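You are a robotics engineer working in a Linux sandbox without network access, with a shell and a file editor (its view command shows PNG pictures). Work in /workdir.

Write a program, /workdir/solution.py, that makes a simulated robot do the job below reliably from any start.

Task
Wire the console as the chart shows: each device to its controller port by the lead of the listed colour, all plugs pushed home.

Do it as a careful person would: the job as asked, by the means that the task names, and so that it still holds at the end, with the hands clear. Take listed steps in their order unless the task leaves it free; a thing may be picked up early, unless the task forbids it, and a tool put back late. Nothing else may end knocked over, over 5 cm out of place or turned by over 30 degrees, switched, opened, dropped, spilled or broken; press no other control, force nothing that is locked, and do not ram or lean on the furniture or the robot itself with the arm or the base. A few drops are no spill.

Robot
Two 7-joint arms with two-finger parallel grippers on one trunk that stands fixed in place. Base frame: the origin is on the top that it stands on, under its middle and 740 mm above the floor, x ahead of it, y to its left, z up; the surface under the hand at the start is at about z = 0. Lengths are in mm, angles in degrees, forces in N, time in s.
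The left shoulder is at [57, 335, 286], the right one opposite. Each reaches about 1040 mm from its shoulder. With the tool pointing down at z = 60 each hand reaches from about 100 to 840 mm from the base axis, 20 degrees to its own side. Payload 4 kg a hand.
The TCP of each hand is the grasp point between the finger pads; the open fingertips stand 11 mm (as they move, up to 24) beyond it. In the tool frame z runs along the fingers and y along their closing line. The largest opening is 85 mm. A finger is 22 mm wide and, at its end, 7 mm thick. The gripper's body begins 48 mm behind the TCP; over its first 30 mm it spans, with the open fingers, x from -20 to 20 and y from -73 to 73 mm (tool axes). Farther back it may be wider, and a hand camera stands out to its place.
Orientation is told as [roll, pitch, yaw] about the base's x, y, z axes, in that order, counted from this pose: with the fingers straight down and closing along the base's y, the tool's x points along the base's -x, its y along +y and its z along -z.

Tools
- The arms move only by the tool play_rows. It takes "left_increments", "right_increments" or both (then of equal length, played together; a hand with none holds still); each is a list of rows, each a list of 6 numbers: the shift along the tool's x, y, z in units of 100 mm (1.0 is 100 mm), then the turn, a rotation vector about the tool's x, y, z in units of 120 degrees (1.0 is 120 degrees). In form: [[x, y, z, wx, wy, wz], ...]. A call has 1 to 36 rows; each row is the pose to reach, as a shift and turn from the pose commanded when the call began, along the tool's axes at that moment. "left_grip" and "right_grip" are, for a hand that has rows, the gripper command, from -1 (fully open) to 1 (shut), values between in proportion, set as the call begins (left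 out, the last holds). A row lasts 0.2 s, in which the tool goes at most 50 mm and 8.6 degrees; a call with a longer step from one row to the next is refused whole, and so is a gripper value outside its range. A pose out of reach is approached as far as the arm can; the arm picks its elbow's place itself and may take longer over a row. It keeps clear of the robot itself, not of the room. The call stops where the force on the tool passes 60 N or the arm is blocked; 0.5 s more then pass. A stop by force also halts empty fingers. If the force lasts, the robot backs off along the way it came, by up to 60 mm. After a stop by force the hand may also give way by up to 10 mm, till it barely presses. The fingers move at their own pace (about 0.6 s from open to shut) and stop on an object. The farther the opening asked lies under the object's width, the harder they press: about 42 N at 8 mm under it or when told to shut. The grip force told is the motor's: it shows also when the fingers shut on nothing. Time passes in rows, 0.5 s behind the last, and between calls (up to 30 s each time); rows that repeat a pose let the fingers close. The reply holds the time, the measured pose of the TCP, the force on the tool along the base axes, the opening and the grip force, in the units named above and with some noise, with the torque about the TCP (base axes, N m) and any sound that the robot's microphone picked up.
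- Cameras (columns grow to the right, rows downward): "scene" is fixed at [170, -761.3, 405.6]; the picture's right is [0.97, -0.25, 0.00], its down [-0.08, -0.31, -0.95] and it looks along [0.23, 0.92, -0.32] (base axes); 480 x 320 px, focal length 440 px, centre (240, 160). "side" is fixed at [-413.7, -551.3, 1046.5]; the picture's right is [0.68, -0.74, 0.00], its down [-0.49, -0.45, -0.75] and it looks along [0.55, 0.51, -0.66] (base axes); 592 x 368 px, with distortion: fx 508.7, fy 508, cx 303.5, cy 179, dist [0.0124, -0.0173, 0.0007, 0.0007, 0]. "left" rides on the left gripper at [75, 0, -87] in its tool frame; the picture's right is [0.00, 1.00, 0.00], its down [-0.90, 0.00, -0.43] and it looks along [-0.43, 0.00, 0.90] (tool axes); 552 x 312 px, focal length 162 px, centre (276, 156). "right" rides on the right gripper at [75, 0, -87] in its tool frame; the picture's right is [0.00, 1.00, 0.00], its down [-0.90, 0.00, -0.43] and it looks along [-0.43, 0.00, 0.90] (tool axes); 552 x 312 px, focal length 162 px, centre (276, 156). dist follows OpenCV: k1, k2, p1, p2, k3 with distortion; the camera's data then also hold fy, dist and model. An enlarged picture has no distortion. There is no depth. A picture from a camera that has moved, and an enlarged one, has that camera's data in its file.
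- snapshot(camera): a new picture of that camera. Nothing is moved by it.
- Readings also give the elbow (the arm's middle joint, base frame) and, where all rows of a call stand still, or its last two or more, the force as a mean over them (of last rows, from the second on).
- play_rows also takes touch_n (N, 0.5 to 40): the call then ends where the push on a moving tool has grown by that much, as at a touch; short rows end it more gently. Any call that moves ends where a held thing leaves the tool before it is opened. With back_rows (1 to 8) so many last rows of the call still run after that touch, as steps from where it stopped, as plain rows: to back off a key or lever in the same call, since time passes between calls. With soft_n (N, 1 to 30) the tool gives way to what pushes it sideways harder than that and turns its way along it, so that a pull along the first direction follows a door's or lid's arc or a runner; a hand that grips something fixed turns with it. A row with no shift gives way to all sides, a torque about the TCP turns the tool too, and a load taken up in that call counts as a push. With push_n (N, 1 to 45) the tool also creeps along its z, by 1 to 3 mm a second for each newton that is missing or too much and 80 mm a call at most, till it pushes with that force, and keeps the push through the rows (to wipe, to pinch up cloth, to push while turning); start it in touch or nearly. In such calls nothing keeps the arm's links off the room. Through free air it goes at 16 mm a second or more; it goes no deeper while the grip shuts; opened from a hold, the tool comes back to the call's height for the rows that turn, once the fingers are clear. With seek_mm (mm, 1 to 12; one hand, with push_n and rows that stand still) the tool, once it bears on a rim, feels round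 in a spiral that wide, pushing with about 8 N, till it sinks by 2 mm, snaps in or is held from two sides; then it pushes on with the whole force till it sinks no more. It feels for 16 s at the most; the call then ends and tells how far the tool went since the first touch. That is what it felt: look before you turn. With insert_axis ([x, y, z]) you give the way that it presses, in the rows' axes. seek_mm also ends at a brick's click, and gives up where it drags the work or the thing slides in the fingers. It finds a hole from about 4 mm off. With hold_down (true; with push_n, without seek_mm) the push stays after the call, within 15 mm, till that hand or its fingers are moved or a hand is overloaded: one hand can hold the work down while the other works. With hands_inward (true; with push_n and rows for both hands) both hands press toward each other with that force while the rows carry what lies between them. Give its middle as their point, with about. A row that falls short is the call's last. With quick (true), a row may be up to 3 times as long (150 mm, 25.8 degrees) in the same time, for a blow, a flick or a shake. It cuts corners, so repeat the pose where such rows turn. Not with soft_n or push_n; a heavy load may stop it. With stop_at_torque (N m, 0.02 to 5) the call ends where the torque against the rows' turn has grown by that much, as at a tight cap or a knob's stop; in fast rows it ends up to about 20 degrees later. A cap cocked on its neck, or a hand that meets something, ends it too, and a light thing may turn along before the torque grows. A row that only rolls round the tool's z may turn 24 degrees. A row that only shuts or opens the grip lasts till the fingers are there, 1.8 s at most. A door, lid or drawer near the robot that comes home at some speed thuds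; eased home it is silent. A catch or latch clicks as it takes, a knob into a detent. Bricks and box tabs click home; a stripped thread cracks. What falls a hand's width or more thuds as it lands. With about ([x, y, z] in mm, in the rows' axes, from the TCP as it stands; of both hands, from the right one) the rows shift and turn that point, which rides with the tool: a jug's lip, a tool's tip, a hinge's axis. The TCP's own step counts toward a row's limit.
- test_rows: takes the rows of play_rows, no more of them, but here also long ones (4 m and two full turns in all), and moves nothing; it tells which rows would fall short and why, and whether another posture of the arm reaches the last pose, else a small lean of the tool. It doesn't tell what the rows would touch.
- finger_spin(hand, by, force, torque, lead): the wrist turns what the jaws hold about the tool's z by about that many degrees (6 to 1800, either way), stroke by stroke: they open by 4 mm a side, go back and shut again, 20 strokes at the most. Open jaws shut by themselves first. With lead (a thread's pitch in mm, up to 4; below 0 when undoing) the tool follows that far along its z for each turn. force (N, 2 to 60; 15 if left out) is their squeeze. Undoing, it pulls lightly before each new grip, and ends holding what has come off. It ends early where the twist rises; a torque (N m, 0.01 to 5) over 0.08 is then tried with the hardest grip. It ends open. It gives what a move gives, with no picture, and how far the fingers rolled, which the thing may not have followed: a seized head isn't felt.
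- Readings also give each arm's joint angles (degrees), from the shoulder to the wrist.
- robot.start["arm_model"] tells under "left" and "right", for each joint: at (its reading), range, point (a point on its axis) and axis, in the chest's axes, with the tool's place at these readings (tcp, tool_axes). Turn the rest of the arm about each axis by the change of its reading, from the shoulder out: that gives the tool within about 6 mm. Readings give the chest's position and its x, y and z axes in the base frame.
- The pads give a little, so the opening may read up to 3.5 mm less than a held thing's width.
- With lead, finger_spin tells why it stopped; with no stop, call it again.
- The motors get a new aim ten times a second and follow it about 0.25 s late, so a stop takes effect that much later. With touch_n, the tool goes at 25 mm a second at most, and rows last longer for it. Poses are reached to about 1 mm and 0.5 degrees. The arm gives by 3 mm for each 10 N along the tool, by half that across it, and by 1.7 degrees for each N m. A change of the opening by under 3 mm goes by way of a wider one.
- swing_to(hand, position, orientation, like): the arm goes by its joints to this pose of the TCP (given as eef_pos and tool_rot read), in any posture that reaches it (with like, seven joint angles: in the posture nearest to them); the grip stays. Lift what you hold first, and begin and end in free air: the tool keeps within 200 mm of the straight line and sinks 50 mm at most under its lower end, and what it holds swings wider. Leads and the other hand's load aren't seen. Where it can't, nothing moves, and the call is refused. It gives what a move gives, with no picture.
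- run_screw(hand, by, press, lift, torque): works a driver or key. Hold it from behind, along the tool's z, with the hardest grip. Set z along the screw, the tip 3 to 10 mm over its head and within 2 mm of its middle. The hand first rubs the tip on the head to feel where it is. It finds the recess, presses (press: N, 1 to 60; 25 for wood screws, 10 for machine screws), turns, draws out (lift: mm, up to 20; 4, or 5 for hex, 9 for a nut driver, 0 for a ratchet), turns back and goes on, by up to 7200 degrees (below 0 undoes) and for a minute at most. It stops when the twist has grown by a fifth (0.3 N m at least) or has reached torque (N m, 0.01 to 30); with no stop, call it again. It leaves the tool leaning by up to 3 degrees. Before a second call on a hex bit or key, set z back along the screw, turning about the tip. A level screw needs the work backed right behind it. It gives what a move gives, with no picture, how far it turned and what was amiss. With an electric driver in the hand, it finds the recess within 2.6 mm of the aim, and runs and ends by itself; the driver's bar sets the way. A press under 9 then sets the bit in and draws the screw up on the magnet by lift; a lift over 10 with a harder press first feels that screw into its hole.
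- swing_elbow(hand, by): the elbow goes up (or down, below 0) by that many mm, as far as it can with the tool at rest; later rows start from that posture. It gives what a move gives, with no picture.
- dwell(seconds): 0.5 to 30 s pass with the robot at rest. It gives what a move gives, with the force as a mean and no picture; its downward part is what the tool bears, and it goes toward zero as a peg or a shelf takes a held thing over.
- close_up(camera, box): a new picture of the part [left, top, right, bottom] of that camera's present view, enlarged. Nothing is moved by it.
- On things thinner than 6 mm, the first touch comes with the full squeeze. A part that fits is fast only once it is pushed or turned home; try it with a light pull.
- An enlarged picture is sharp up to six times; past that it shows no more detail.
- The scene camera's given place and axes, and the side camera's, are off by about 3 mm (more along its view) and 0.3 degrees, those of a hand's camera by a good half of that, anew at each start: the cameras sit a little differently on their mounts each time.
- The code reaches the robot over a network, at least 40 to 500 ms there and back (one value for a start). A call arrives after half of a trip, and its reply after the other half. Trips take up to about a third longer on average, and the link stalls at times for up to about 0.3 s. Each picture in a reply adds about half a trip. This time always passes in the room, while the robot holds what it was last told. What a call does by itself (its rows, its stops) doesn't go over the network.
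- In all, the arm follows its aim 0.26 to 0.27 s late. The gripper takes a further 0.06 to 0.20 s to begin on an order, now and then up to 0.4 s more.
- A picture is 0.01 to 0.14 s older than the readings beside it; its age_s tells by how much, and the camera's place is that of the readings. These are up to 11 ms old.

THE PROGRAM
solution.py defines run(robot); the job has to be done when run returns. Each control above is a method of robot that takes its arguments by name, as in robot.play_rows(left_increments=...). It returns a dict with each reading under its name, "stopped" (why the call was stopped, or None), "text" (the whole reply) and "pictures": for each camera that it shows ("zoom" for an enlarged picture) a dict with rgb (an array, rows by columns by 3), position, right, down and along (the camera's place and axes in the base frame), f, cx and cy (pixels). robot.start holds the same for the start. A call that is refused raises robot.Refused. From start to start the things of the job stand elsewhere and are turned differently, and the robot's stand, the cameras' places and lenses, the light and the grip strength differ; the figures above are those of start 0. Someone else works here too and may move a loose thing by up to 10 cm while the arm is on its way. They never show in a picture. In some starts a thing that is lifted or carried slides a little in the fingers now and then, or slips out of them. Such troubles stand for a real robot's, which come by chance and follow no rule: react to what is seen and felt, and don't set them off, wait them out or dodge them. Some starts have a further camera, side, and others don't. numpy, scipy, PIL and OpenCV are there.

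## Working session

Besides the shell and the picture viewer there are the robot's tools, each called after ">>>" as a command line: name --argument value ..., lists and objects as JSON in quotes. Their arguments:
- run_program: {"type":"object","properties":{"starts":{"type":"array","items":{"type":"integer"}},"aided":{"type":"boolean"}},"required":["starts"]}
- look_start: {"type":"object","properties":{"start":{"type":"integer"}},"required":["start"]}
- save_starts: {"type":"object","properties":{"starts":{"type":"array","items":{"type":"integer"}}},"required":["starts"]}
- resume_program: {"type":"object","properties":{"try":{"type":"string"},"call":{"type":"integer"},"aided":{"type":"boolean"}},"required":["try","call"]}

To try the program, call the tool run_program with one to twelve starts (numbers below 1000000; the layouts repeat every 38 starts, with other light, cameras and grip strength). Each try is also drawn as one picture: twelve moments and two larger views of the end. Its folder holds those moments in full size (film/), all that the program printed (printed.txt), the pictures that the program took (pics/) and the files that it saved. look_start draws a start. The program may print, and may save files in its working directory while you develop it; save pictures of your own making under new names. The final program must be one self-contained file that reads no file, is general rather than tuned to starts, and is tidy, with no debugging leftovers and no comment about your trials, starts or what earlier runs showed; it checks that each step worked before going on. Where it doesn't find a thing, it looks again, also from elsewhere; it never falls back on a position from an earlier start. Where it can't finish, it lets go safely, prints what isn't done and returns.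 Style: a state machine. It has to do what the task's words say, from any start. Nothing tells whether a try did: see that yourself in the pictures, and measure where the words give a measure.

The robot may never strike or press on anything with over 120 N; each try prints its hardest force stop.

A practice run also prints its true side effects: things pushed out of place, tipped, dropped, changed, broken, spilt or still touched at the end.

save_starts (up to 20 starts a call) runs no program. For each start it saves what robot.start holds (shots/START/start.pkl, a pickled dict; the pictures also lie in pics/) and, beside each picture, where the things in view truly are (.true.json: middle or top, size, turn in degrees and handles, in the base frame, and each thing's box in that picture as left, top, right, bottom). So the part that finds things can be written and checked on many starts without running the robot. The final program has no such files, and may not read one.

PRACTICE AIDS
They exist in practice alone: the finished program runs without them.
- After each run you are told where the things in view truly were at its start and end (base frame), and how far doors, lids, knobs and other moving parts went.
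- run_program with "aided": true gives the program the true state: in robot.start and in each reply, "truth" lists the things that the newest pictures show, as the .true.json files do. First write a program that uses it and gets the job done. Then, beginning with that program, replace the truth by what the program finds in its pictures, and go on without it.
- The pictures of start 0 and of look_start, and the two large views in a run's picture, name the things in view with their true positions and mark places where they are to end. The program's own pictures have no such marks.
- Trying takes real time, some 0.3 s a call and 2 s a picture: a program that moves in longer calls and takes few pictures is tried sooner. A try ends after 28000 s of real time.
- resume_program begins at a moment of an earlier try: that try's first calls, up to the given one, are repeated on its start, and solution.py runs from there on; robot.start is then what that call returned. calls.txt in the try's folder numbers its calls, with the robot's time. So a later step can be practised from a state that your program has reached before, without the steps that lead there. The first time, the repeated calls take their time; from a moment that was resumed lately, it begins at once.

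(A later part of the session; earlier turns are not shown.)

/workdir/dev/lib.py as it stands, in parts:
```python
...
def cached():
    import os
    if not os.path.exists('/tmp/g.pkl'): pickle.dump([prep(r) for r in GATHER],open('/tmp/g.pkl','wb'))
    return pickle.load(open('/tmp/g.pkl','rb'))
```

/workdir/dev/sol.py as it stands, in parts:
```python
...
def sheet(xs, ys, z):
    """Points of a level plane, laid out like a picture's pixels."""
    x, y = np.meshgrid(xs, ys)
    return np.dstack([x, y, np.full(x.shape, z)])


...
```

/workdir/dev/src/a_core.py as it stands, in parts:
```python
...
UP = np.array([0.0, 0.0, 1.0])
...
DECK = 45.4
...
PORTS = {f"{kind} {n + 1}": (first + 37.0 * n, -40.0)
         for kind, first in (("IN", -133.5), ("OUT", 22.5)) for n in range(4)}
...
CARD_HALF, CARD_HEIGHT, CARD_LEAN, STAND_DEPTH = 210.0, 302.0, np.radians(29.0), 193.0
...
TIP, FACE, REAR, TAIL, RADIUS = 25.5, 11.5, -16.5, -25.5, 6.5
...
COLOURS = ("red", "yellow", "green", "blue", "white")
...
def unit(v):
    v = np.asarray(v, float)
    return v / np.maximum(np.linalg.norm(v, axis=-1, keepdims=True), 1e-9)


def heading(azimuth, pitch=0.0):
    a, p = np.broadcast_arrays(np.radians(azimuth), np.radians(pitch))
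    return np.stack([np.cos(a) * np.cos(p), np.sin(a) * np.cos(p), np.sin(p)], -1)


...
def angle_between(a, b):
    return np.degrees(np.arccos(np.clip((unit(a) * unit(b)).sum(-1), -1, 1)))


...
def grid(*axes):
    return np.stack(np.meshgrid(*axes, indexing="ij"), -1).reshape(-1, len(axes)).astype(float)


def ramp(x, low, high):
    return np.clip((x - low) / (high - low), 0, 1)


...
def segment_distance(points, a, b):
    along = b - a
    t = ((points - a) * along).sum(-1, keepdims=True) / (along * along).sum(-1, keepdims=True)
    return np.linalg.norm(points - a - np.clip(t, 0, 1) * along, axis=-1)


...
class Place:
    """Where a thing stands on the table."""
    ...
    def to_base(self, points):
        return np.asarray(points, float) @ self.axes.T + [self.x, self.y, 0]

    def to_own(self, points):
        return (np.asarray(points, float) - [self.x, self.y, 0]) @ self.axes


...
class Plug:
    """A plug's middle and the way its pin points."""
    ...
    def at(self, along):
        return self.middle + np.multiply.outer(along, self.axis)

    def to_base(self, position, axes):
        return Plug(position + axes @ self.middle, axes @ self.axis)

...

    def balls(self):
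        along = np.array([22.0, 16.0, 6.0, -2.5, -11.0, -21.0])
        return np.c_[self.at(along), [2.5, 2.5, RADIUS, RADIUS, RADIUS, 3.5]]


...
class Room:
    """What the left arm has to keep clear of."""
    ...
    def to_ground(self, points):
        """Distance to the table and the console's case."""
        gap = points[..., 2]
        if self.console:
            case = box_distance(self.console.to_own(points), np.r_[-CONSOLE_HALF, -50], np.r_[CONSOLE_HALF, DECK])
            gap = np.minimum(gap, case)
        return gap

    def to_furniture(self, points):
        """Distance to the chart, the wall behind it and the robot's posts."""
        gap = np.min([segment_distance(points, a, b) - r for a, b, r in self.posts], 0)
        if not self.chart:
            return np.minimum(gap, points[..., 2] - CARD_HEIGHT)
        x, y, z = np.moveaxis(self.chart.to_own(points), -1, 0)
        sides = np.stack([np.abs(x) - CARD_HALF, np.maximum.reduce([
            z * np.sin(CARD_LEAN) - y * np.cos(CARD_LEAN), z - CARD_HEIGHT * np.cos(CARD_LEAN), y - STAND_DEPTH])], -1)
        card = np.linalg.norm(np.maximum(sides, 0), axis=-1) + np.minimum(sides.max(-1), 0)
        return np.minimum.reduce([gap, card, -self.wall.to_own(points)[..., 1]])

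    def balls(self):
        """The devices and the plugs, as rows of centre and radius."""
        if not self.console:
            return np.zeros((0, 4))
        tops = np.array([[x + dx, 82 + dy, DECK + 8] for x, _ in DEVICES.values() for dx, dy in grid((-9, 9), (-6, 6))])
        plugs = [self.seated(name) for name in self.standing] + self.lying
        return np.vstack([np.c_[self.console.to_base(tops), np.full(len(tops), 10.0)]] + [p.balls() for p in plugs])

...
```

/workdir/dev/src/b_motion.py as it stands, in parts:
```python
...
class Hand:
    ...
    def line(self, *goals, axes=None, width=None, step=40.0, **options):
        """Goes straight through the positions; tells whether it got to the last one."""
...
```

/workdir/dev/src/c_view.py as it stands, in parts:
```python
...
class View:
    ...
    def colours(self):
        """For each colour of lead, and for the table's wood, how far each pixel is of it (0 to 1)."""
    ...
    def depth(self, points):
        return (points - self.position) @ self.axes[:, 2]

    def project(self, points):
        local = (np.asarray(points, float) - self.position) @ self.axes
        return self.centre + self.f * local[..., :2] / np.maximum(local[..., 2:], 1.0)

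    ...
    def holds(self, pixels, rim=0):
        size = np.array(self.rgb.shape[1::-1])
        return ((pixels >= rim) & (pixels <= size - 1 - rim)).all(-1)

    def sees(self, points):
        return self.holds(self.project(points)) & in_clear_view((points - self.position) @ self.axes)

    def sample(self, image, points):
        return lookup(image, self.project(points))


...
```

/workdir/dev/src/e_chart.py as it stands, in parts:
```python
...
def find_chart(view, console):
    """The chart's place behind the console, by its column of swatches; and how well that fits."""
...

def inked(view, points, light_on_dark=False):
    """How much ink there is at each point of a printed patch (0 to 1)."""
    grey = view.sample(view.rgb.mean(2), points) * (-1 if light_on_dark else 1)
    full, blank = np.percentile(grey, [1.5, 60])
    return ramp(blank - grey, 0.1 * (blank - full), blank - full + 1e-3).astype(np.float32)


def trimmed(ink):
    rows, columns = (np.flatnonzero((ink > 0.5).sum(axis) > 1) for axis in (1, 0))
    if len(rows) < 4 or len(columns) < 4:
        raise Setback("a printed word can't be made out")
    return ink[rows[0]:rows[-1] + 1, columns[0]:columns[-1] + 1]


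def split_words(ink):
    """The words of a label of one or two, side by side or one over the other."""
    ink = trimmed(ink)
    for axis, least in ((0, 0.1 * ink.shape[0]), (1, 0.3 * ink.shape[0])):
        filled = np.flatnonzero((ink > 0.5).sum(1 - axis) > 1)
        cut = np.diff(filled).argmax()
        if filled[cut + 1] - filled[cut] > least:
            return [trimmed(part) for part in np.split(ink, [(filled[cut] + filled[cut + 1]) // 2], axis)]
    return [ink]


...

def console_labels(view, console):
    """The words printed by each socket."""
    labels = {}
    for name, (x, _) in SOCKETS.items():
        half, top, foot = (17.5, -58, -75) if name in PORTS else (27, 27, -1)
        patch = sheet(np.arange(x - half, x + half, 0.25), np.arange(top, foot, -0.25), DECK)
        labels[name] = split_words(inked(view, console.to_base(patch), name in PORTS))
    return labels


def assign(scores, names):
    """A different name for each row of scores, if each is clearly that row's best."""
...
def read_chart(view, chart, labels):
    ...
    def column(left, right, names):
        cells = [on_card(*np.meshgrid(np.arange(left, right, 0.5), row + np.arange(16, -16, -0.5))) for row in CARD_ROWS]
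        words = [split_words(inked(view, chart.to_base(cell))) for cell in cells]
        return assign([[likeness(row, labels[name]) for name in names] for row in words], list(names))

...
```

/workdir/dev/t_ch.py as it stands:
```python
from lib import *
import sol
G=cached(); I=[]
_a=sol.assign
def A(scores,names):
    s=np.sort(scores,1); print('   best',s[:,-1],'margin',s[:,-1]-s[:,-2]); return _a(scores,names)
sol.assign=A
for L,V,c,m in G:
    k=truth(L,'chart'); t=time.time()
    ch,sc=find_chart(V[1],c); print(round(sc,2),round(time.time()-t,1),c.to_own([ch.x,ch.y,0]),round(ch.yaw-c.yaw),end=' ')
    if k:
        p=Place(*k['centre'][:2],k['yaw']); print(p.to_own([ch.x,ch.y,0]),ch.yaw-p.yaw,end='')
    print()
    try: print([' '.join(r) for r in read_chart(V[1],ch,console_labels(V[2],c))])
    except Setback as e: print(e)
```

View /workdir/view/a.png

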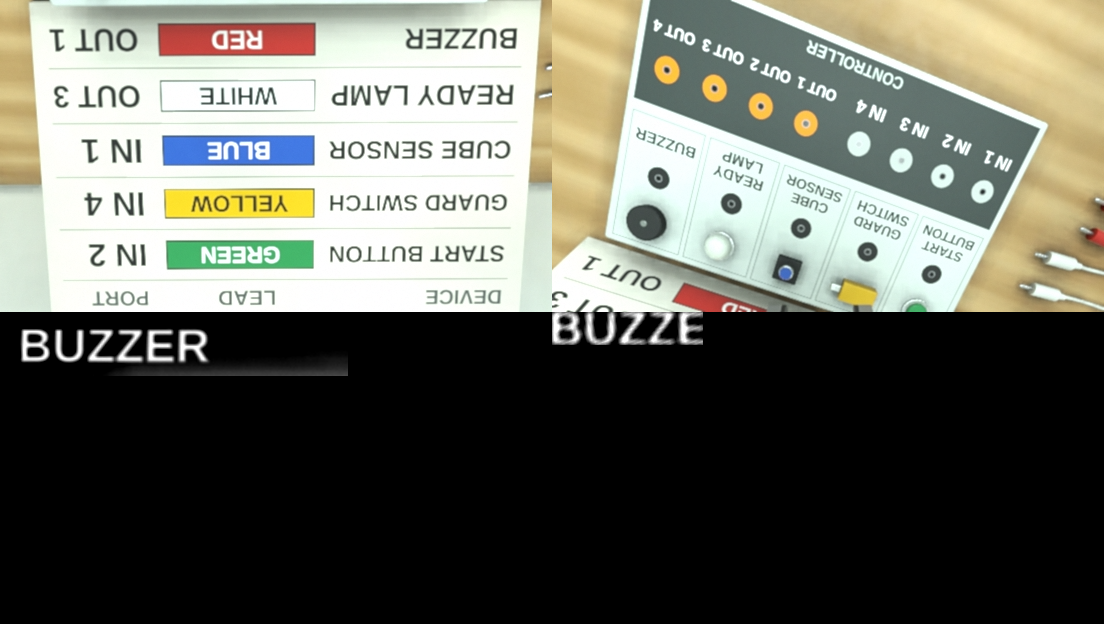

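```bash
cd /workdir/dev; python3 - <<'EOF'
s=open('src/e_chart.py').read()
i=s.index('def inked'); j=s.index('def trimmed')
s=s[:i]+'''def inked(view, points, light_on_dark=False):
    """How much ink there is at each point of a printed patch (0 to 1)."""
    grey = view.sample(view.rgb.mean(2), points) * (-1 if light_on_dark else 1)
    ink = cv2.morphologyEx(grey, cv2.MORPH_BLACKHAT, np.ones((21, 21)))
    return ramp(ink / (np.percentile(ink, 98) + 1e-3), 0.15, 1).astype(np.float32)


'''+s[j:]
i=s.index('def split_words'); j=s.index('def console_labels')
s=s[:i]+'''def halves(ink, axis):
    """The two parts of a print on either side of its widest gap along an axis, and that gap."""
    filled = np.flatnonzero((ink > 0.5).sum(1 - axis) > 1)
    cut = np.diff(filled).argmax()
    return np.split(ink, [(filled[cut] + filled[cut + 1] + 1) // 2], axis), filled[cut + 1] - filled[cut] - 1


def likeness(line, words):
    """How alike a printed line and a label of one or two words are, by the least alike word (1 at best)."""
    parts, gap = halves(line, 1) if len(words) > 1 else ([line], 1)
    if not gap:
        return 0.0
    scores = []
    for pair in zip(map(trimmed, parts), words):
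        shapes = [word.shape[1] / word.shape[0] for word in pair]
        size = (int(20 * np.mean(shapes)), 20)
        a, b = (cv2.GaussianBlur(cv2.resize(word, size, interpolation=cv2.INTER_AREA), (0, 0), 1.2) for word in pair)
        match = cv2.matchTemplate(np.pad(a, 2, "edge"), b, cv2.TM_CCOEFF_NORMED).max()
        scores.append(match - 0.5 * abs(np.log(shapes[0] / shapes[1])))
    return min(scores)


'''+s[j:]
s=s.replace('''        labels[name] = split_words(inked(view, console.to_base(patch), name in PORTS))
''','''        ink = trimmed(inked(view, console.to_base(patch), name in PORTS))
        parts, gap = halves(ink, 1 if name in PORTS else 0)
        labels[name] = [trimmed(part) for part in parts] if gap else [ink]
''')
s=s.replace('''        words = [split_words(inked(view, chart.to_base(cell))) for cell in cells]
        return assign([[likeness(row, labels[name]) for name in names] for row in words], list(names))''','''        lines = [trimmed(inked(view, chart.to_base(cell))) for cell in cells]
        return assign([[likeness(line, labels[name]) for name in names] for line in lines], list(names))''')
s=s.replace("if len(rows) < 4 or len(columns) < 4:","if len(rows) < 4 or len(columns) < 2:")
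open('src/e_chart.py','w').write(s)
EOF
cat > src/f_plugs.py <<'EOF'


# ---------------------------------------------------------------- the plugs

# Points on and around a plug's outline: along its axis, across it, and the weight of its colour there.
OUTLINE = np.vstack([np.c_[points, np.full(len(points), weight / len(points))] for weight, points in (
    (0.40, grid((-12, -7, -2.5, 2, 7), (-5.2, 0, 5.2))),
    (0.20, grid((FACE - 1.3,), (-4.5, -2, 2, 4.5))),
    (0.15, grid((REAR + 1.3,), (-5, 5))),
    (0.25, np.vstack([grid((-19, -21.5, -24), (-1.4, 1.4)), grid((-28, -31), (0,))])),
    (-0.40, grid((-12, -7, -2.5, 2, 7), (-7.8, 7.8))),
    (-0.25, grid((FACE + 1.3, FACE + 4), (-4.7, 4.7))),
    (-0.15, grid((FACE + 3, 19, 29, 33), (0,))),
    (-0.20, grid((REAR - 1.5, -23), (-5.8, 5.8))))])


def plug_scores(view, colour, middles, axes):
    """How well plugs in these poses match the picture (1 at best)."""
    sight = unit(middles - view.position)
    side = unit(np.cross(axes, sight))
    cosine = np.abs((axes * sight).sum(-1, keepdims=True))
    along, across, weight = OUTLINE.T
    end = np.sign(along) * (np.minimum(np.abs(along - FACE), np.abs(along - REAR)) < 4.5)
    bulge = end * np.sqrt(np.maximum(RADIUS ** 2 - across ** 2, 0)) * cosine / np.sqrt(1.05 - cosine ** 2)
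    points = middles[:, None] + (along + bulge)[..., None] * axes[:, None] + across[:, None] * side[:, None]
    return (view.sample(view.colours[colour], points) * view.holds(view.project(points))) @ weight


def fit_plug(views, colour, plug, moves, turns, span=1.0):
    """The best pose near the given one, and its score. It may shift along the moves and turn about the turns."""
    ways = len(moves) + len(turns)
    steps = grid(*[np.arange(-2, 3) if ways < 5 else (-1, 0, 1)] * ways)
    for size in span * np.array([2.0, 2.0, 1.5, 1.0, 1.0, 0.6, 0.4, 0.25]):
        middles = plug.middle + size * steps[:, :len(moves)] @ np.reshape(moves, (-1, 3))
        axes = unit(plug.axis + np.cross(size * 0.06 * steps[:, len(moves):] @ np.reshape(turns, (-1, 3)), plug.axis))
        scores = np.mean([plug_scores(view, colour, middles, axes) for view in views], 0)
        best = scores > scores.max() - 0.003
        plug = Plug(middles[best].mean(0), unit(axes[best].mean(0)))
    return plug, float(scores.max())


def in_plain_sight(view, room, points):
    """Whether nothing known stands between the camera and each point."""
    sight = points[:, None] + np.linspace(0.03, 0.8, 30)[:, None] * (view.position - points)[:, None]
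    return view.sees(points) & (np.minimum(room.to_ground(sight), room.to_things(sight)).min(1) > 0)


def find_plugs(view, room, colour, least=0.55):
    """The plugs of a colour that lie on the table or the console, the clearest first."""
    cell = 1.5
    span = np.arange(-690, 691, cell)
    radius = np.linalg.norm(sheet(*[np.arange(-15, 15.1, cell)] * 2, 0), axis=-1)
    core, around = radius < 5.5, (radius > 9) & (radius < 15)
    kernel = (core / core.sum() - around / around.sum()).astype(np.float32)
    tries = grid(np.arange(-12, 13, 3), (-1.5, 0, 1.5), np.arange(0, 360, 15))
    axes = heading(tries[:, 2])
    shifts = tries[:, :1] * axes + tries[:, 1:2] * np.cross(UP, axes)
    found = []
    for ground, plane in ((0.0, sheet(span[:640] + 200, span[150:-150], RADIUS)),
                          (DECK, sheet(span[340:-340], span[380:-380], DECK + RADIUS))):
        plane = room.console.to_base(plane)
        blobs = cv2.filter2D(view.sample(view.colours[colour], plane) * view.sees(plane), -1, kernel)
        peaks = (blobs > 0.3) & (blobs == cv2.dilate(blobs, np.ones((11, 11))))
        spots = plane[peaks][np.argsort(-blobs[peaks])]
        spots = spots[(room.ground(spots) == ground) & in_plain_sight(view, room, spots)][:25]
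        for spot in spots:
            scores = plug_scores(view, colour, spot + shifts, axes)
            if scores.max() > least - 0.25:
                guess = Plug(spot + shifts[scores.argmax()], axes[scores.argmax()])
                found.append(fit_plug([view], colour, guess, np.eye(3)[:2], [UP], 0.6))
    plugs = []
    for plug, score in sorted(found, key=lambda pair: -pair[1]):
        pixel = view.project(plug.middle)
        apart = [np.linalg.norm(view.project(other.middle) - pixel) * view.depth(plug.middle) / view.f for other in plugs]
        if score > least and min(apart, default=99) > 11:
            plugs.append(plug)
            plug.score = score
    return plugs
EOF
python3 - <<'EOF'
s=open('src/a_core.py').read()
i=s.index('    def to_furniture'); j=s.index('    def balls(self):\n        """The devices')
s=s[:i]+'''    def to_things(self, points):
        """Distance to the chart and the robot's own posts."""
        gap = np.min([segment_distance(points, a, b) - r for a, b, r in self.posts], 0)
        if not self.chart:
            return np.minimum(gap, points[..., 2] - CARD_HEIGHT)
        x, y, z = np.moveaxis(self.chart.to_own(points), -1, 0)
        sides = np.stack([np.abs(x) - CARD_HALF, np.maximum.reduce([
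            z * np.sin(CARD_LEAN) - (y + 3) * np.cos(CARD_LEAN), z - CARD_HEIGHT * np.cos(CARD_LEAN), y - STAND_DEPTH])], -1)
        return np.minimum(gap, np.linalg.norm(np.maximum(sides, 0), axis=-1) + np.minimum(sides.max(-1), 0))

    def to_furniture(self, points):
        """Distance to those things and to the wall behind the chart."""
        gap = self.to_things(points)
        return np.minimum(gap, -self.wall.to_own(points)[..., 1]) if self.wall else gap

'''+s[j:]
open('src/a_core.py','w').write(s)
EOF
./build.sh gather.py wrap.py; python3 t_ch.py | grep -v "1. 1. 1" | awk '/margin/{print $NF,$(NF-1),$(NF-2),$(NF-3),$(NF-4)} /^\[|row/{print}' | sort | uniq -c | head -30
cat >> lib.py <<'EOF'
def mkroom(c,ch):
    room=Room(); room.console=c; room.chart=ch; room.wall=Place(*ch.to_base([0,228,0])[:2],ch.yaw)
    room.posts+=[(np.array([57,335,0.]),np.array([57,335,286.]),50)]
    return room
def draw(im,v,p,col=(255,0,255)):
    a,b,c=v.project(p.at(np.array([TAIL,FACE,TIP])))
    cv2.line(im,tuple(np.int32(a*16)),tuple(np.int32(b*16)),col,1,16,4); cv2.circle(im,tuple(np.int32(c*16)),32,col,1,16,4)
def true_plugs(T,col):
    P=[np.array(t['centre']) for t in T if t['name']==col+' plug']
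    K=[t for t in T if t['name']==col+' lead']
    out=[]
    for p in P:
        k=np.array(K[0]['corners']) if K else np.array([p+[1,0,0]]); k=k[np.argmin(np.linalg.norm(k-p,axis=1))]; a=p-k; a[2]=0; out.append(Plug(p,unit(a)))
    return out
EOF
cat > t_pl.py <<'EOF'
from lib import *
G=cached()
for L,V,c,m in G:
    ch,sc=find_chart(V[1],c); room=mkroom(c,ch); v=V[6]; t=time.time(); s=''
    for col in COLOURS:
        P=find_plugs(v,room,col,0.35); T=true_plugs(v.truth,col); s+=f' {col[0]}{len(T)}:'
        for p in P:
            q=min(T,key=lambda q:np.linalg.norm(q.middle-p.middle)); d=p.middle-q.middle
            s+=f' {p.score:.2f}({d@q.axis:.1f},{d@np.cross(UP,q.axis):.1f},{angle_between(p.axis,q.axis):.0f})'
    print(s,round(time.time()-t,1))
EOF
python3 t_pl.py
```

```text
      1 0.05] 0.28 0.23 0.18 [0.32
      1 0.11] 0.33 0.25 0.4 [0.34
      1 0.14] 0.36 0.24 0.33 [0.38
      1 0.17] 0.31 0.2 0.33 [0.29
      1 0.22] 0.31 0.36 0.45 [0.39
      1 0.23] 0.32 0.25 0.49 [0.35
      1 0.24] 0.28 0.36 0.53 [0.42
      1 0.26] 0.35 0.42 0.54 [0.41
      1 0.35] 0.38 0.42 0.5 [0.35
      1 1.12] 0.99 0.89 0.8 [0.78
      1 1.43] 0.94 0.77 0.83 [0.72
      1 1.51] 0.96 0.87 0.8 [0.73
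      1 1.56] 1. 0.84 0.81 [0.75
      1 1.64] 0.94 0.84 0.8 [0.74
      1 1.64] 1.02 0.81 0.78 [0.72
      1 1.65] 1.01 0.83 0.77 [0.72
      1 1.68] 1. 0.86 0.76 [0.73
      1 1.69] 0.94 0.86 0.8 [0.76
      1 1.69] 1.04 0.88 0.77 [0.72
      9 ['START BUTTON green IN 2', 'GUARD SWITCH yellow IN 4', 'CUBE SENSOR blue IN 1', 'READY LAMP white OUT 3', 'BUZZER red OUT 1']
      1 ] 0.4 0.39 0.46 0.53
      1 a row of the chart can't be read for certain
 r2: 0.96(-2.0,0.3,0) 0.95(-1.7,0.4,0) 0.41(-158.5,-4.5,180) 0.41(-174.1,1.1,178) 0.39(-136.8,-5.1,2) y2: 0.92(-1.0,0.3,3) 0.91(-1.2,-0.3,3) 0.53(-23.1,3.5,164) 0.47(-149.3,3.2,174) 0.45(-172.1,10.5,176) 0.44(-29.5,1.0,177) 0.38(-146.9,12.3,4) 0.38(-87.1,4.6,7) 0.38(-124.8,0.5,174) 0.38(-94.9,5.1,178) 0.38(-117.9,10.6,168) 0.37(-136.2,1.2,179) 0.37(-70.3,5.3,4) g2: 0.95(-1.5,0.0,0) 0.92(-1.9,-0.4,1) 0.36(-188.8,1.1,172) b2: 0.98(-1.7,-0.5,1) 0.95(-0.9,-0.8,0) w2: 0.89(-1.2,-0.2,1) 0.88(-0.4,0.0,2) 0.72(68.2,-93.9,88) 0.63(70.5,49.7,87) 0.62(77.0,-11.7,175) 0.57(103.0,-13.7,1) 0.57(131.6,-102.2,2) 0.52(90.8,-69.8,178) 0.50(69.4,-48.8,87) 0.49(76.5,10.1,178) 0.49(76.4,-12.5,178) 0.47(120.5,-69.0,4) 0.44(85.2,-45.8,37) 0.42(-170.1,-4.2,176) 0.42(-181.6,3.6,177) 0.41(93.3,148.2,99) 0.41(-45.1,2.0,175) 0.40(-44.3,-0.9,177) 0.40(77.4,4.8,179) 0.38(68.0,349.2,7) 0.36(-110.3,0.9,179) 0.35(-124.1,-2.5,172) 2.2
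 r2: 0.98(2.2,1.1,1) 0.97(1.3,1.6,1) 0.40(-162.5,-8.4,176) 0.40(-127.5,-9.2,172) 0.40(-71.7,-0.5,8) 0.39(-85.6,-2.2,11) 0.39(-54.5,2.8,5) 0.37(-109.6,-4.8,5) 0.37(-65.8,2.2,7) y2: 0.96(1.8,1.9,1) 0.96(0.9,2.0,0) 0.43(-130.9,3.9,5) 0.43(-187.2,3.5,48) 0.41(-43.8,3.4,176) 0.40(-149.8,2.4,179) 0.40(-45.0,2.6,178) 0.40(-90.1,-1.2,175) 0.39(-150.1,-4.4,174) 0.36(-71.2,-0.6,175) 0.36(-95.4,1.4,9) g2: 0.98(1.9,1.5,1) 0.98(2.2,1.0,1) b2: 1.00(2.6,0.6,1) 0.96(2.1,1.2,3) 0.36(-119.5,-1.0,173) w2: 0.89(2.1,1.7,1) 0.86(2.1,1.6,0) 0.75(127.7,85.8,9) 0.69(98.5,82.2,82) 0.69(83.3,-95.8,91) 0.68(122.1,-11.5,98) 0.66(175.5,147.3,10) 0.64(75.7,136.6,178) 0.57(91.0,-8.8,91) 0.57(118.0,17.1,10) 0.53(-16.6,0.3,172) 0.51(121.9,43.8,1) 0.50(103.2,57.3,176) 0.50(102.2,43.9,176) 0.50(113.3,147.4,90) 0.50(95.8,145.6,89) 0.49(103.0,-63.5,116) 0.48(102.7,-49.0,33) 0.47(99.8,-103.7,2) 0.46(143.6,151.0,95) 0.43(126.9,145.9,116) 0.37(-92.3,1.6,7) 0.37(-75.5,2.2,5) 0.35(10.5,176.9,73) 2.1
 r2: 0.94(0.0,2.5,1) 0.94(-0.5,2.5,1) y2: 0.95(-1.1,2.7,2) 0.95(-0.7,1.8,3) 0.55(-18.5,4.2,167) 0.46(-136.4,18.8,0) 0.45(-154.5,8.5,174) 0.43(-28.8,2.1,175) 0.40(-100.5,8.0,175) 0.39(-43.3,6.6,170) 0.37(-89.2,6.6,175) 0.36(-96.3,8.3,7) 0.35(-73.3,4.4,10) 0.35(-65.7,8.4,173) g2: 0.97(-0.3,1.8,1) 0.94(-0.6,1.2,0) b2: 0.97(0.4,1.0,1) 0.94(0.9,1.3,1) w2: 0.83(0.7,1.4,1) 0.82(0.0,2.3,2) 0.75(91.6,-85.7,90) 0.69(145.3,67.4,7) 0.66(108.9,69.0,179) 0.62(130.2,-1.5,105) 0.62(50.3,108.4,173) 0.60(104.9,-4.8,173) 0.59(185.5,110.3,103) 0.53(128.9,-2.0,11) 0.51(108.7,-55.4,94) 0.51(135.3,24.6,10) 0.50(106.6,0.7,177) 0.50(108.0,37.3,179) 0.47(-23.1,0.4,170) 0.46(102.2,-37.4,170) 0.43(118.7,112.3,105) 0.41(103.4,-87.0,92) 0.40(97.2,112.9,106) 0.40(128.6,108.2,127) 0.35(-11.2,176.3,68) 2.0
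 r2: 0.94(0.3,0.7,1) 0.92(0.8,0.0,0) y2: 0.93(1.4,-0.3,2) 0.91(1.7,0.5,0) 0.53(-18.2,-2.5,163) 0.51(-19.6,1.3,171) 0.44(207.3,155.0,129) 0.41(-170.1,5.3,174) 0.39(-183.3,-3.5,170) 0.37(-57.6,2.1,178) 0.35(-154.6,-7.1,177) g2: 0.93(0.3,0.1,2) 0.91(-0.3,0.3,1) b2: 0.95(0.3,0.2,0) 0.95(-0.6,-0.3,1) 0.43(-42.2,-2.7,171) w2: 0.86(1.1,0.7,2) 0.85(0.4,-0.3,3) 0.74(180.5,33.6,6) 0.69(126.1,-132.7,79) 0.67(105.1,15.4,95) 0.65(180.6,-6.9,79) 0.65(220.2,115.1,2) 0.65(80.5,119.0,174) 0.64(167.2,-38.7,103) 0.63(124.1,-50.4,175) 0.52(165.3,-12.2,0) 0.50(129.9,-105.1,178) 0.50(168.6,2.9,12) 0.50(115.6,-8.4,169) 0.48(120.3,-81.5,79) 0.48(127.6,124.7,101) 0.47(136.0,-83.0,45) 0.47(167.6,25.5,97) 0.46(163.4,124.3,114) 0.44(180.7,122.7,102) 0.41(114.9,-5.9,161) 0.39(134.0,-139.1,176) 0.39(-43.3,-1.6,175) 0.38(-42.3,2.2,175) 0.38(125.1,25.5,179) 0.36(-76.4,2.5,176) 0.35(-78.3,0.5,176) 2.1
 r2: 0.99(1.6,-0.8,2) 0.99(1.6,-1.4,2) 0.56(-18.2,-1.8,173) 0.41(-107.3,0.8,179) 0.41(-43.3,1.9,174) 0.41(-120.2,-2.6,176) 0.38(-97.4,-0.7,174) 0.38(-101.3,-2.2,175) y2: 0.95(2.0,0.1,1) 0.93(1.7,-0.4,1) 0.53(-18.1,2.6,165) 0.47(-156.3,7.5,178) 0.47(-137.7,-0.0,174) 0.41(-42.9,-0.6,177) 0.40(-94.3,1.5,180) 0.40(-125.4,6.5,0) 0.39(-117.4,-1.7,0) 0.38(-75.8,3.2,178) g2: 0.99(0.6,-1.4,0) 0.98(0.3,-1.1,0) 0.36(-148.0,-5.3,176) b2: 0.99(-0.7,-1.0,1) 0.99(-0.3,-1.0,0) 0.57(-22.6,-1.1,177) 0.54(-24.5,-6.2,159) 0.39(-141.7,-1.8,178) 0.39(-100.5,-5.3,179) 0.38(-157.6,-3.4,176) 0.38(-103.6,-8.8,3) 0.37(-82.5,-7.6,3) 0.36(-57.8,-5.8,2) w2: 0.92(0.3,-1.4,2) 0.91(0.3,-0.7,2) 0.67(106.7,40.3,66) 0.65(46.0,-92.3,105) 0.65(56.0,111.5,162) 0.62(107.4,-26.1,15) 0.59(89.0,330.8,170) 0.56(75.5,-10.3,105) 0.51(123.0,-94.5,21) 0.50(91.1,14.0,164) 0.47(76.8,-51.9,16) 0.47(105.0,-79.4,109) 0.46(72.5,-66.0,128) 0.46(139.3,98.5,121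) 0.46(93.5,108.5,113) 0.44(52.2,-56.8,114) 0.41(88.4,-14.6,114) 0.41(128.8,-129.9,14) 0.40(102.4,100.0,70) 0.39(91.2,-9.3,169) 0.38(78.6,-112.1,155) 0.38(-163.3,5.7,177) 0.37(-165.6,-6.0,176) 2.2
 r2: 0.98(-1.0,0.4,1) 0.98(-1.4,0.2,1) 0.36(-155.0,5.4,3) 0.35(-192.5,5.2,165) y2: 0.95(-1.3,1.7,0) 0.95(-1.9,2.1,0) 0.44(-195.8,-14.5,128) 0.43(-189.2,-2.2,161) 0.42(300.7,118.0,32) 0.42(277.1,122.0,176) 0.41(-192.2,3.8,164) 0.39(-47.6,4.5,174) 0.38(-99.4,3.5,179) 0.37(-82.3,2.5,179) 0.37(-126.2,7.9,0) 0.36(-74.3,4.2,179) 0.36(-110.9,-1.2,1) 0.36(-124.1,-2.1,0) 0.36(-43.3,0.9,177) g2: 0.98(-0.1,0.4,1) 0.98(-0.0,-0.4,2) b2: 0.97(0.8,-0.1,0) 0.95(-0.0,0.1,0) 0.55(-19.9,0.3,176) w2: 0.90(-0.2,-0.1,2) 0.90(-0.5,-0.2,0) 0.84(221.0,22.5,15) 0.70(73.3,361.8,139) 0.68(139.5,41.8,170) 0.66(117.7,-22.8,163) 0.65(161.8,-33.5,10) 0.65(90.4,-101.6,99) 0.60(-241.9,-102.2,66) 0.60(-253.2,-218.1,20) 0.59(99.5,337.7,44) 0.58(306.4,92.3,123) 0.56(200.4,-8.2,18) 0.55(56.5,347.1,119) 0.55(124.9,-136.0,17) 0.53(141.0,84.7,106) 0.51(117.5,-54.1,53) 0.50(129.0,-0.7,167) 0.46(239.1,88.2,77) 0.45(146.4,-63.8,2) 0.44(213.6,87.9,100) 0.44(197.2,86.7,90) 0.42(103.7,-86.2,40) 0.42(122.2,-14.0,140) 0.42(156.0,78.9,167) 0.40(188.0,-5.8,58) 0.39(276.4,91.0,94) 0.39(160.2,37.6,28) 0.38(-255.7,-184.2,10) 0.37(-254.5,-157.8,9) 0.37(-253.5,-138.1,24) 0.37(128.7,25.4,73) 2.1
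 r2: 0.96(0.6,1.3,1) 0.95(0.6,2.1,1) 0.42(-173.2,9.6,177) 0.39(-150.7,9.2,1) y2: 0.93(1.5,1.7,1) 0.91(2.0,2.1,1) 0.51(-17.1,1.3,173) 0.40(-139.0,10.1,173) 0.39(-128.4,-3.2,175) 0.39(-76.3,3.5,180) 0.36(-55.1,4.6,174) 0.36(-111.9,-2.3,1) g2: 0.96(0.0,0.9,1) 0.96(-0.1,1.7,1) b2: 1.00(-1.1,0.6,1) 1.00(-1.7,0.6,0) 0.59(-22.5,-1.4,169) 0.42(-42.6,-0.4,180) 0.39(-152.3,2.1,179) 0.38(-125.6,2.9,0) 0.36(-73.6,-2.7,178) w2: 0.88(1.4,1.2,0) 0.86(1.4,1.4,1) 0.72(82.2,-140.4,100) 0.69(96.3,31.3,87) 0.68(130.6,-59.2,83) 0.64(104.9,-64.7,176) 0.62(-215.8,214.9,110) 0.59(111.2,31.9,92) 0.58(-207.3,172.9,85) 0.55(123.4,-156.9,9) 0.54(-17.7,2.3,172) 0.52(119.1,-0.5,64) 0.52(95.0,-115.2,159) 0.50(87.1,-91.2,107) 0.50(82.4,-112.0,107) 0.50(123.5,-123.4,12) 0.49(127.7,-37.6,89) 0.48(100.6,-90.9,170) 0.41(100.0,-19.4,155) 0.40(-22.4,36.7,172) 0.37(-80.8,2.4,178) 0.36(-47.5,44.6,163) 2.1
 r2: 0.99(-0.9,-1.2,0) 0.98(-0.7,-0.3,2) 0.55(-23.6,0.3,173) 0.40(-105.3,0.9,178) 0.39(-91.1,-2.7,177) y2: 0.95(0.4,-0.0,1) 0.92(-0.6,-0.3,0) 0.54(-18.8,1.8,168) 0.46(-90.1,3.4,178) 0.45(-103.8,1.7,178) 0.39(-53.2,3.5,174) 0.38(-55.8,3.0,174) g2: 0.99(-1.1,-1.2,0) 0.99(-1.4,-1.3,1) 0.39(-147.7,-3.0,180) b2: 0.97(-1.9,-0.4,0) 0.96(-1.6,0.4,2) 0.52(-28.5,-4.1,163) 0.52(-28.2,-2.5,169) 0.44(-191.6,-10.5,170) 0.43(-196.1,-18.0,179) 0.39(-129.6,-2.0,2) 0.38(-151.7,-3.0,178) 0.38(-144.9,-14.0,175) 0.37(-97.5,-9.6,6) 0.37(-102.6,-5.4,178) 0.36(-73.6,-3.7,175) w2: 0.89(-0.5,-1.7,1) 0.89(-0.9,-1.2,1) 0.65(102.1,-61.1,92) 0.65(116.1,81.4,80) 0.62(115.0,-15.3,173) 0.60(57.4,151.6,178) 0.60(-69.3,338.4,151) 0.59(211.5,-77.0,3) 0.52(146.7,-12.9,94) 0.51(117.5,19.3,173) 0.49(192.9,-34.9,105) 0.48(155.5,-33.9,96) 0.47(121.1,-11.0,45) 0.46(119.0,-31.1,96) 0.44(161.5,-22.6,107) 0.43(94.4,162.3,92) 0.42(-53.5,348.6,28) 0.40(21.1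,396.1,107) 0.40(33.8,405.6,106) 0.40(8.6,386.8,108) 0.40(183.9,-80.7,10) 0.40(160.8,-78.8,10) 0.40(138.5,-77.2,9) 0.40(-5.1,376.7,110) 0.39(-144.5,-5.3,175) 0.38(117.3,159.4,51) 0.36(-15.7,382.6,71) 0.36(-28.2,373.3,71) 2.3
 r2: 0.96(-1.4,0.7,2) 0.96(-1.2,0.6,1) y2: 0.95(-1.3,1.2,1) 0.93(-1.1,0.7,1) 0.54(-21.6,-1.4,166) 0.44(-150.4,4.0,178) 0.39(-43.6,-0.4,175) 0.38(-77.6,-0.7,4) 0.38(-98.4,-0.1,6) 0.37(-92.9,2.5,10) 0.37(-142.4,-0.3,177) 0.37(-65.5,4.1,5) g2: 0.98(-0.7,0.7,0) 0.97(-1.3,0.9,0) b2: 0.99(-0.4,0.5,0) 0.98(-0.9,0.8,3) 0.60(-19.9,-1.2,172) 0.42(-43.5,-3.8,168) 0.37(-130.4,-2.2,174) 0.35(-88.3,-5.9,4) w2: 0.88(-1.3,0.2,2) 0.88(-0.6,1.0,1) 0.71(128.2,-3.8,80) 0.69(99.7,-94.5,81) 0.68(85.8,46.2,89) 0.64(-237.9,216.9,112) 0.64(99.7,-11.2,178) 0.60(102.7,137.5,74) 0.59(101.6,47.2,91) 0.58(109.9,17.5,59) 0.58(121.9,-20.5,105) 0.57(-226.2,171.7,82) 0.52(139.3,-64.2,8) 0.52(150.5,-97.3,10) 0.51(-23.7,-2.8,164) 0.50(-227.5,197.5,53) 0.49(111.1,-44.5,41) 0.48(113.6,-58.9,107) 0.48(101.7,-39.3,177) 0.47(-24.0,1.9,173) 0.45(94.9,9.9,179) 0.43(134.0,-41.9,1) 0.41(139.2,-100.8,5) 0.39(-58.3,0.1,179) 0.36(-100.8,-0.0,180) 0.36(-110.9,2.9,180) 0.35(-62.1,1.5,178) 1.9
 r2: 0.96(-0.1,-1.3,1) 0.96(0.3,-1.7,1) y2: 0.97(1.2,-0.6,1) 0.96(0.5,-0.5,1) 0.56(-14.5,0.5,171) 0.55(-19.9,-4.0,163) 0.45(-175.3,-1.4,176) 0.41(-43.5,1.4,174) 0.39(-155.4,-7.5,175) 0.39(-145.0,0.6,7) 0.39(-85.0,-0.2,11) 0.38(-94.7,-2.3,6) 0.38(-109.1,-4.7,2) 0.38(-68.6,0.1,5) 0.37(-57.6,1.8,5) 0.37(-122.1,0.7,175) 0.37(-136.2,-7.7,174) 0.36(-170.4,-9.2,25) g2: 0.99(1.0,-1.5,0) 0.98(1.4,-1.0,1) 0.37(-110.1,0.9,12) b2: 0.97(0.8,-1.9,0) 0.96(1.0,-1.8,0) 0.43(-32.5,-4.6,177) w2: 0.89(1.5,-1.5,0) 0.88(0.7,-1.1,2) 0.70(166.4,44.4,92) 0.68(112.1,35.2,96) 0.67(188.2,151.2,14) 0.66(140.8,-106.6,76) 0.66(154.8,-20.8,11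) 0.65(134.3,-23.1,176) 0.64(162.5,-13.9,94) 0.60(130.8,141.6,175) 0.54(131.0,-5.2,175) 0.52(128.5,9.9,174) 0.52(164.8,-12.9,81) 0.50(146.9,-52.2,32) 0.49(-22.6,-0.2,173) 0.47(152.0,-70.3,101) 0.40(149.8,47.4,5) 0.40(-43.4,-3.0,176) 0.40(157.0,153.0,114) 1.8
```

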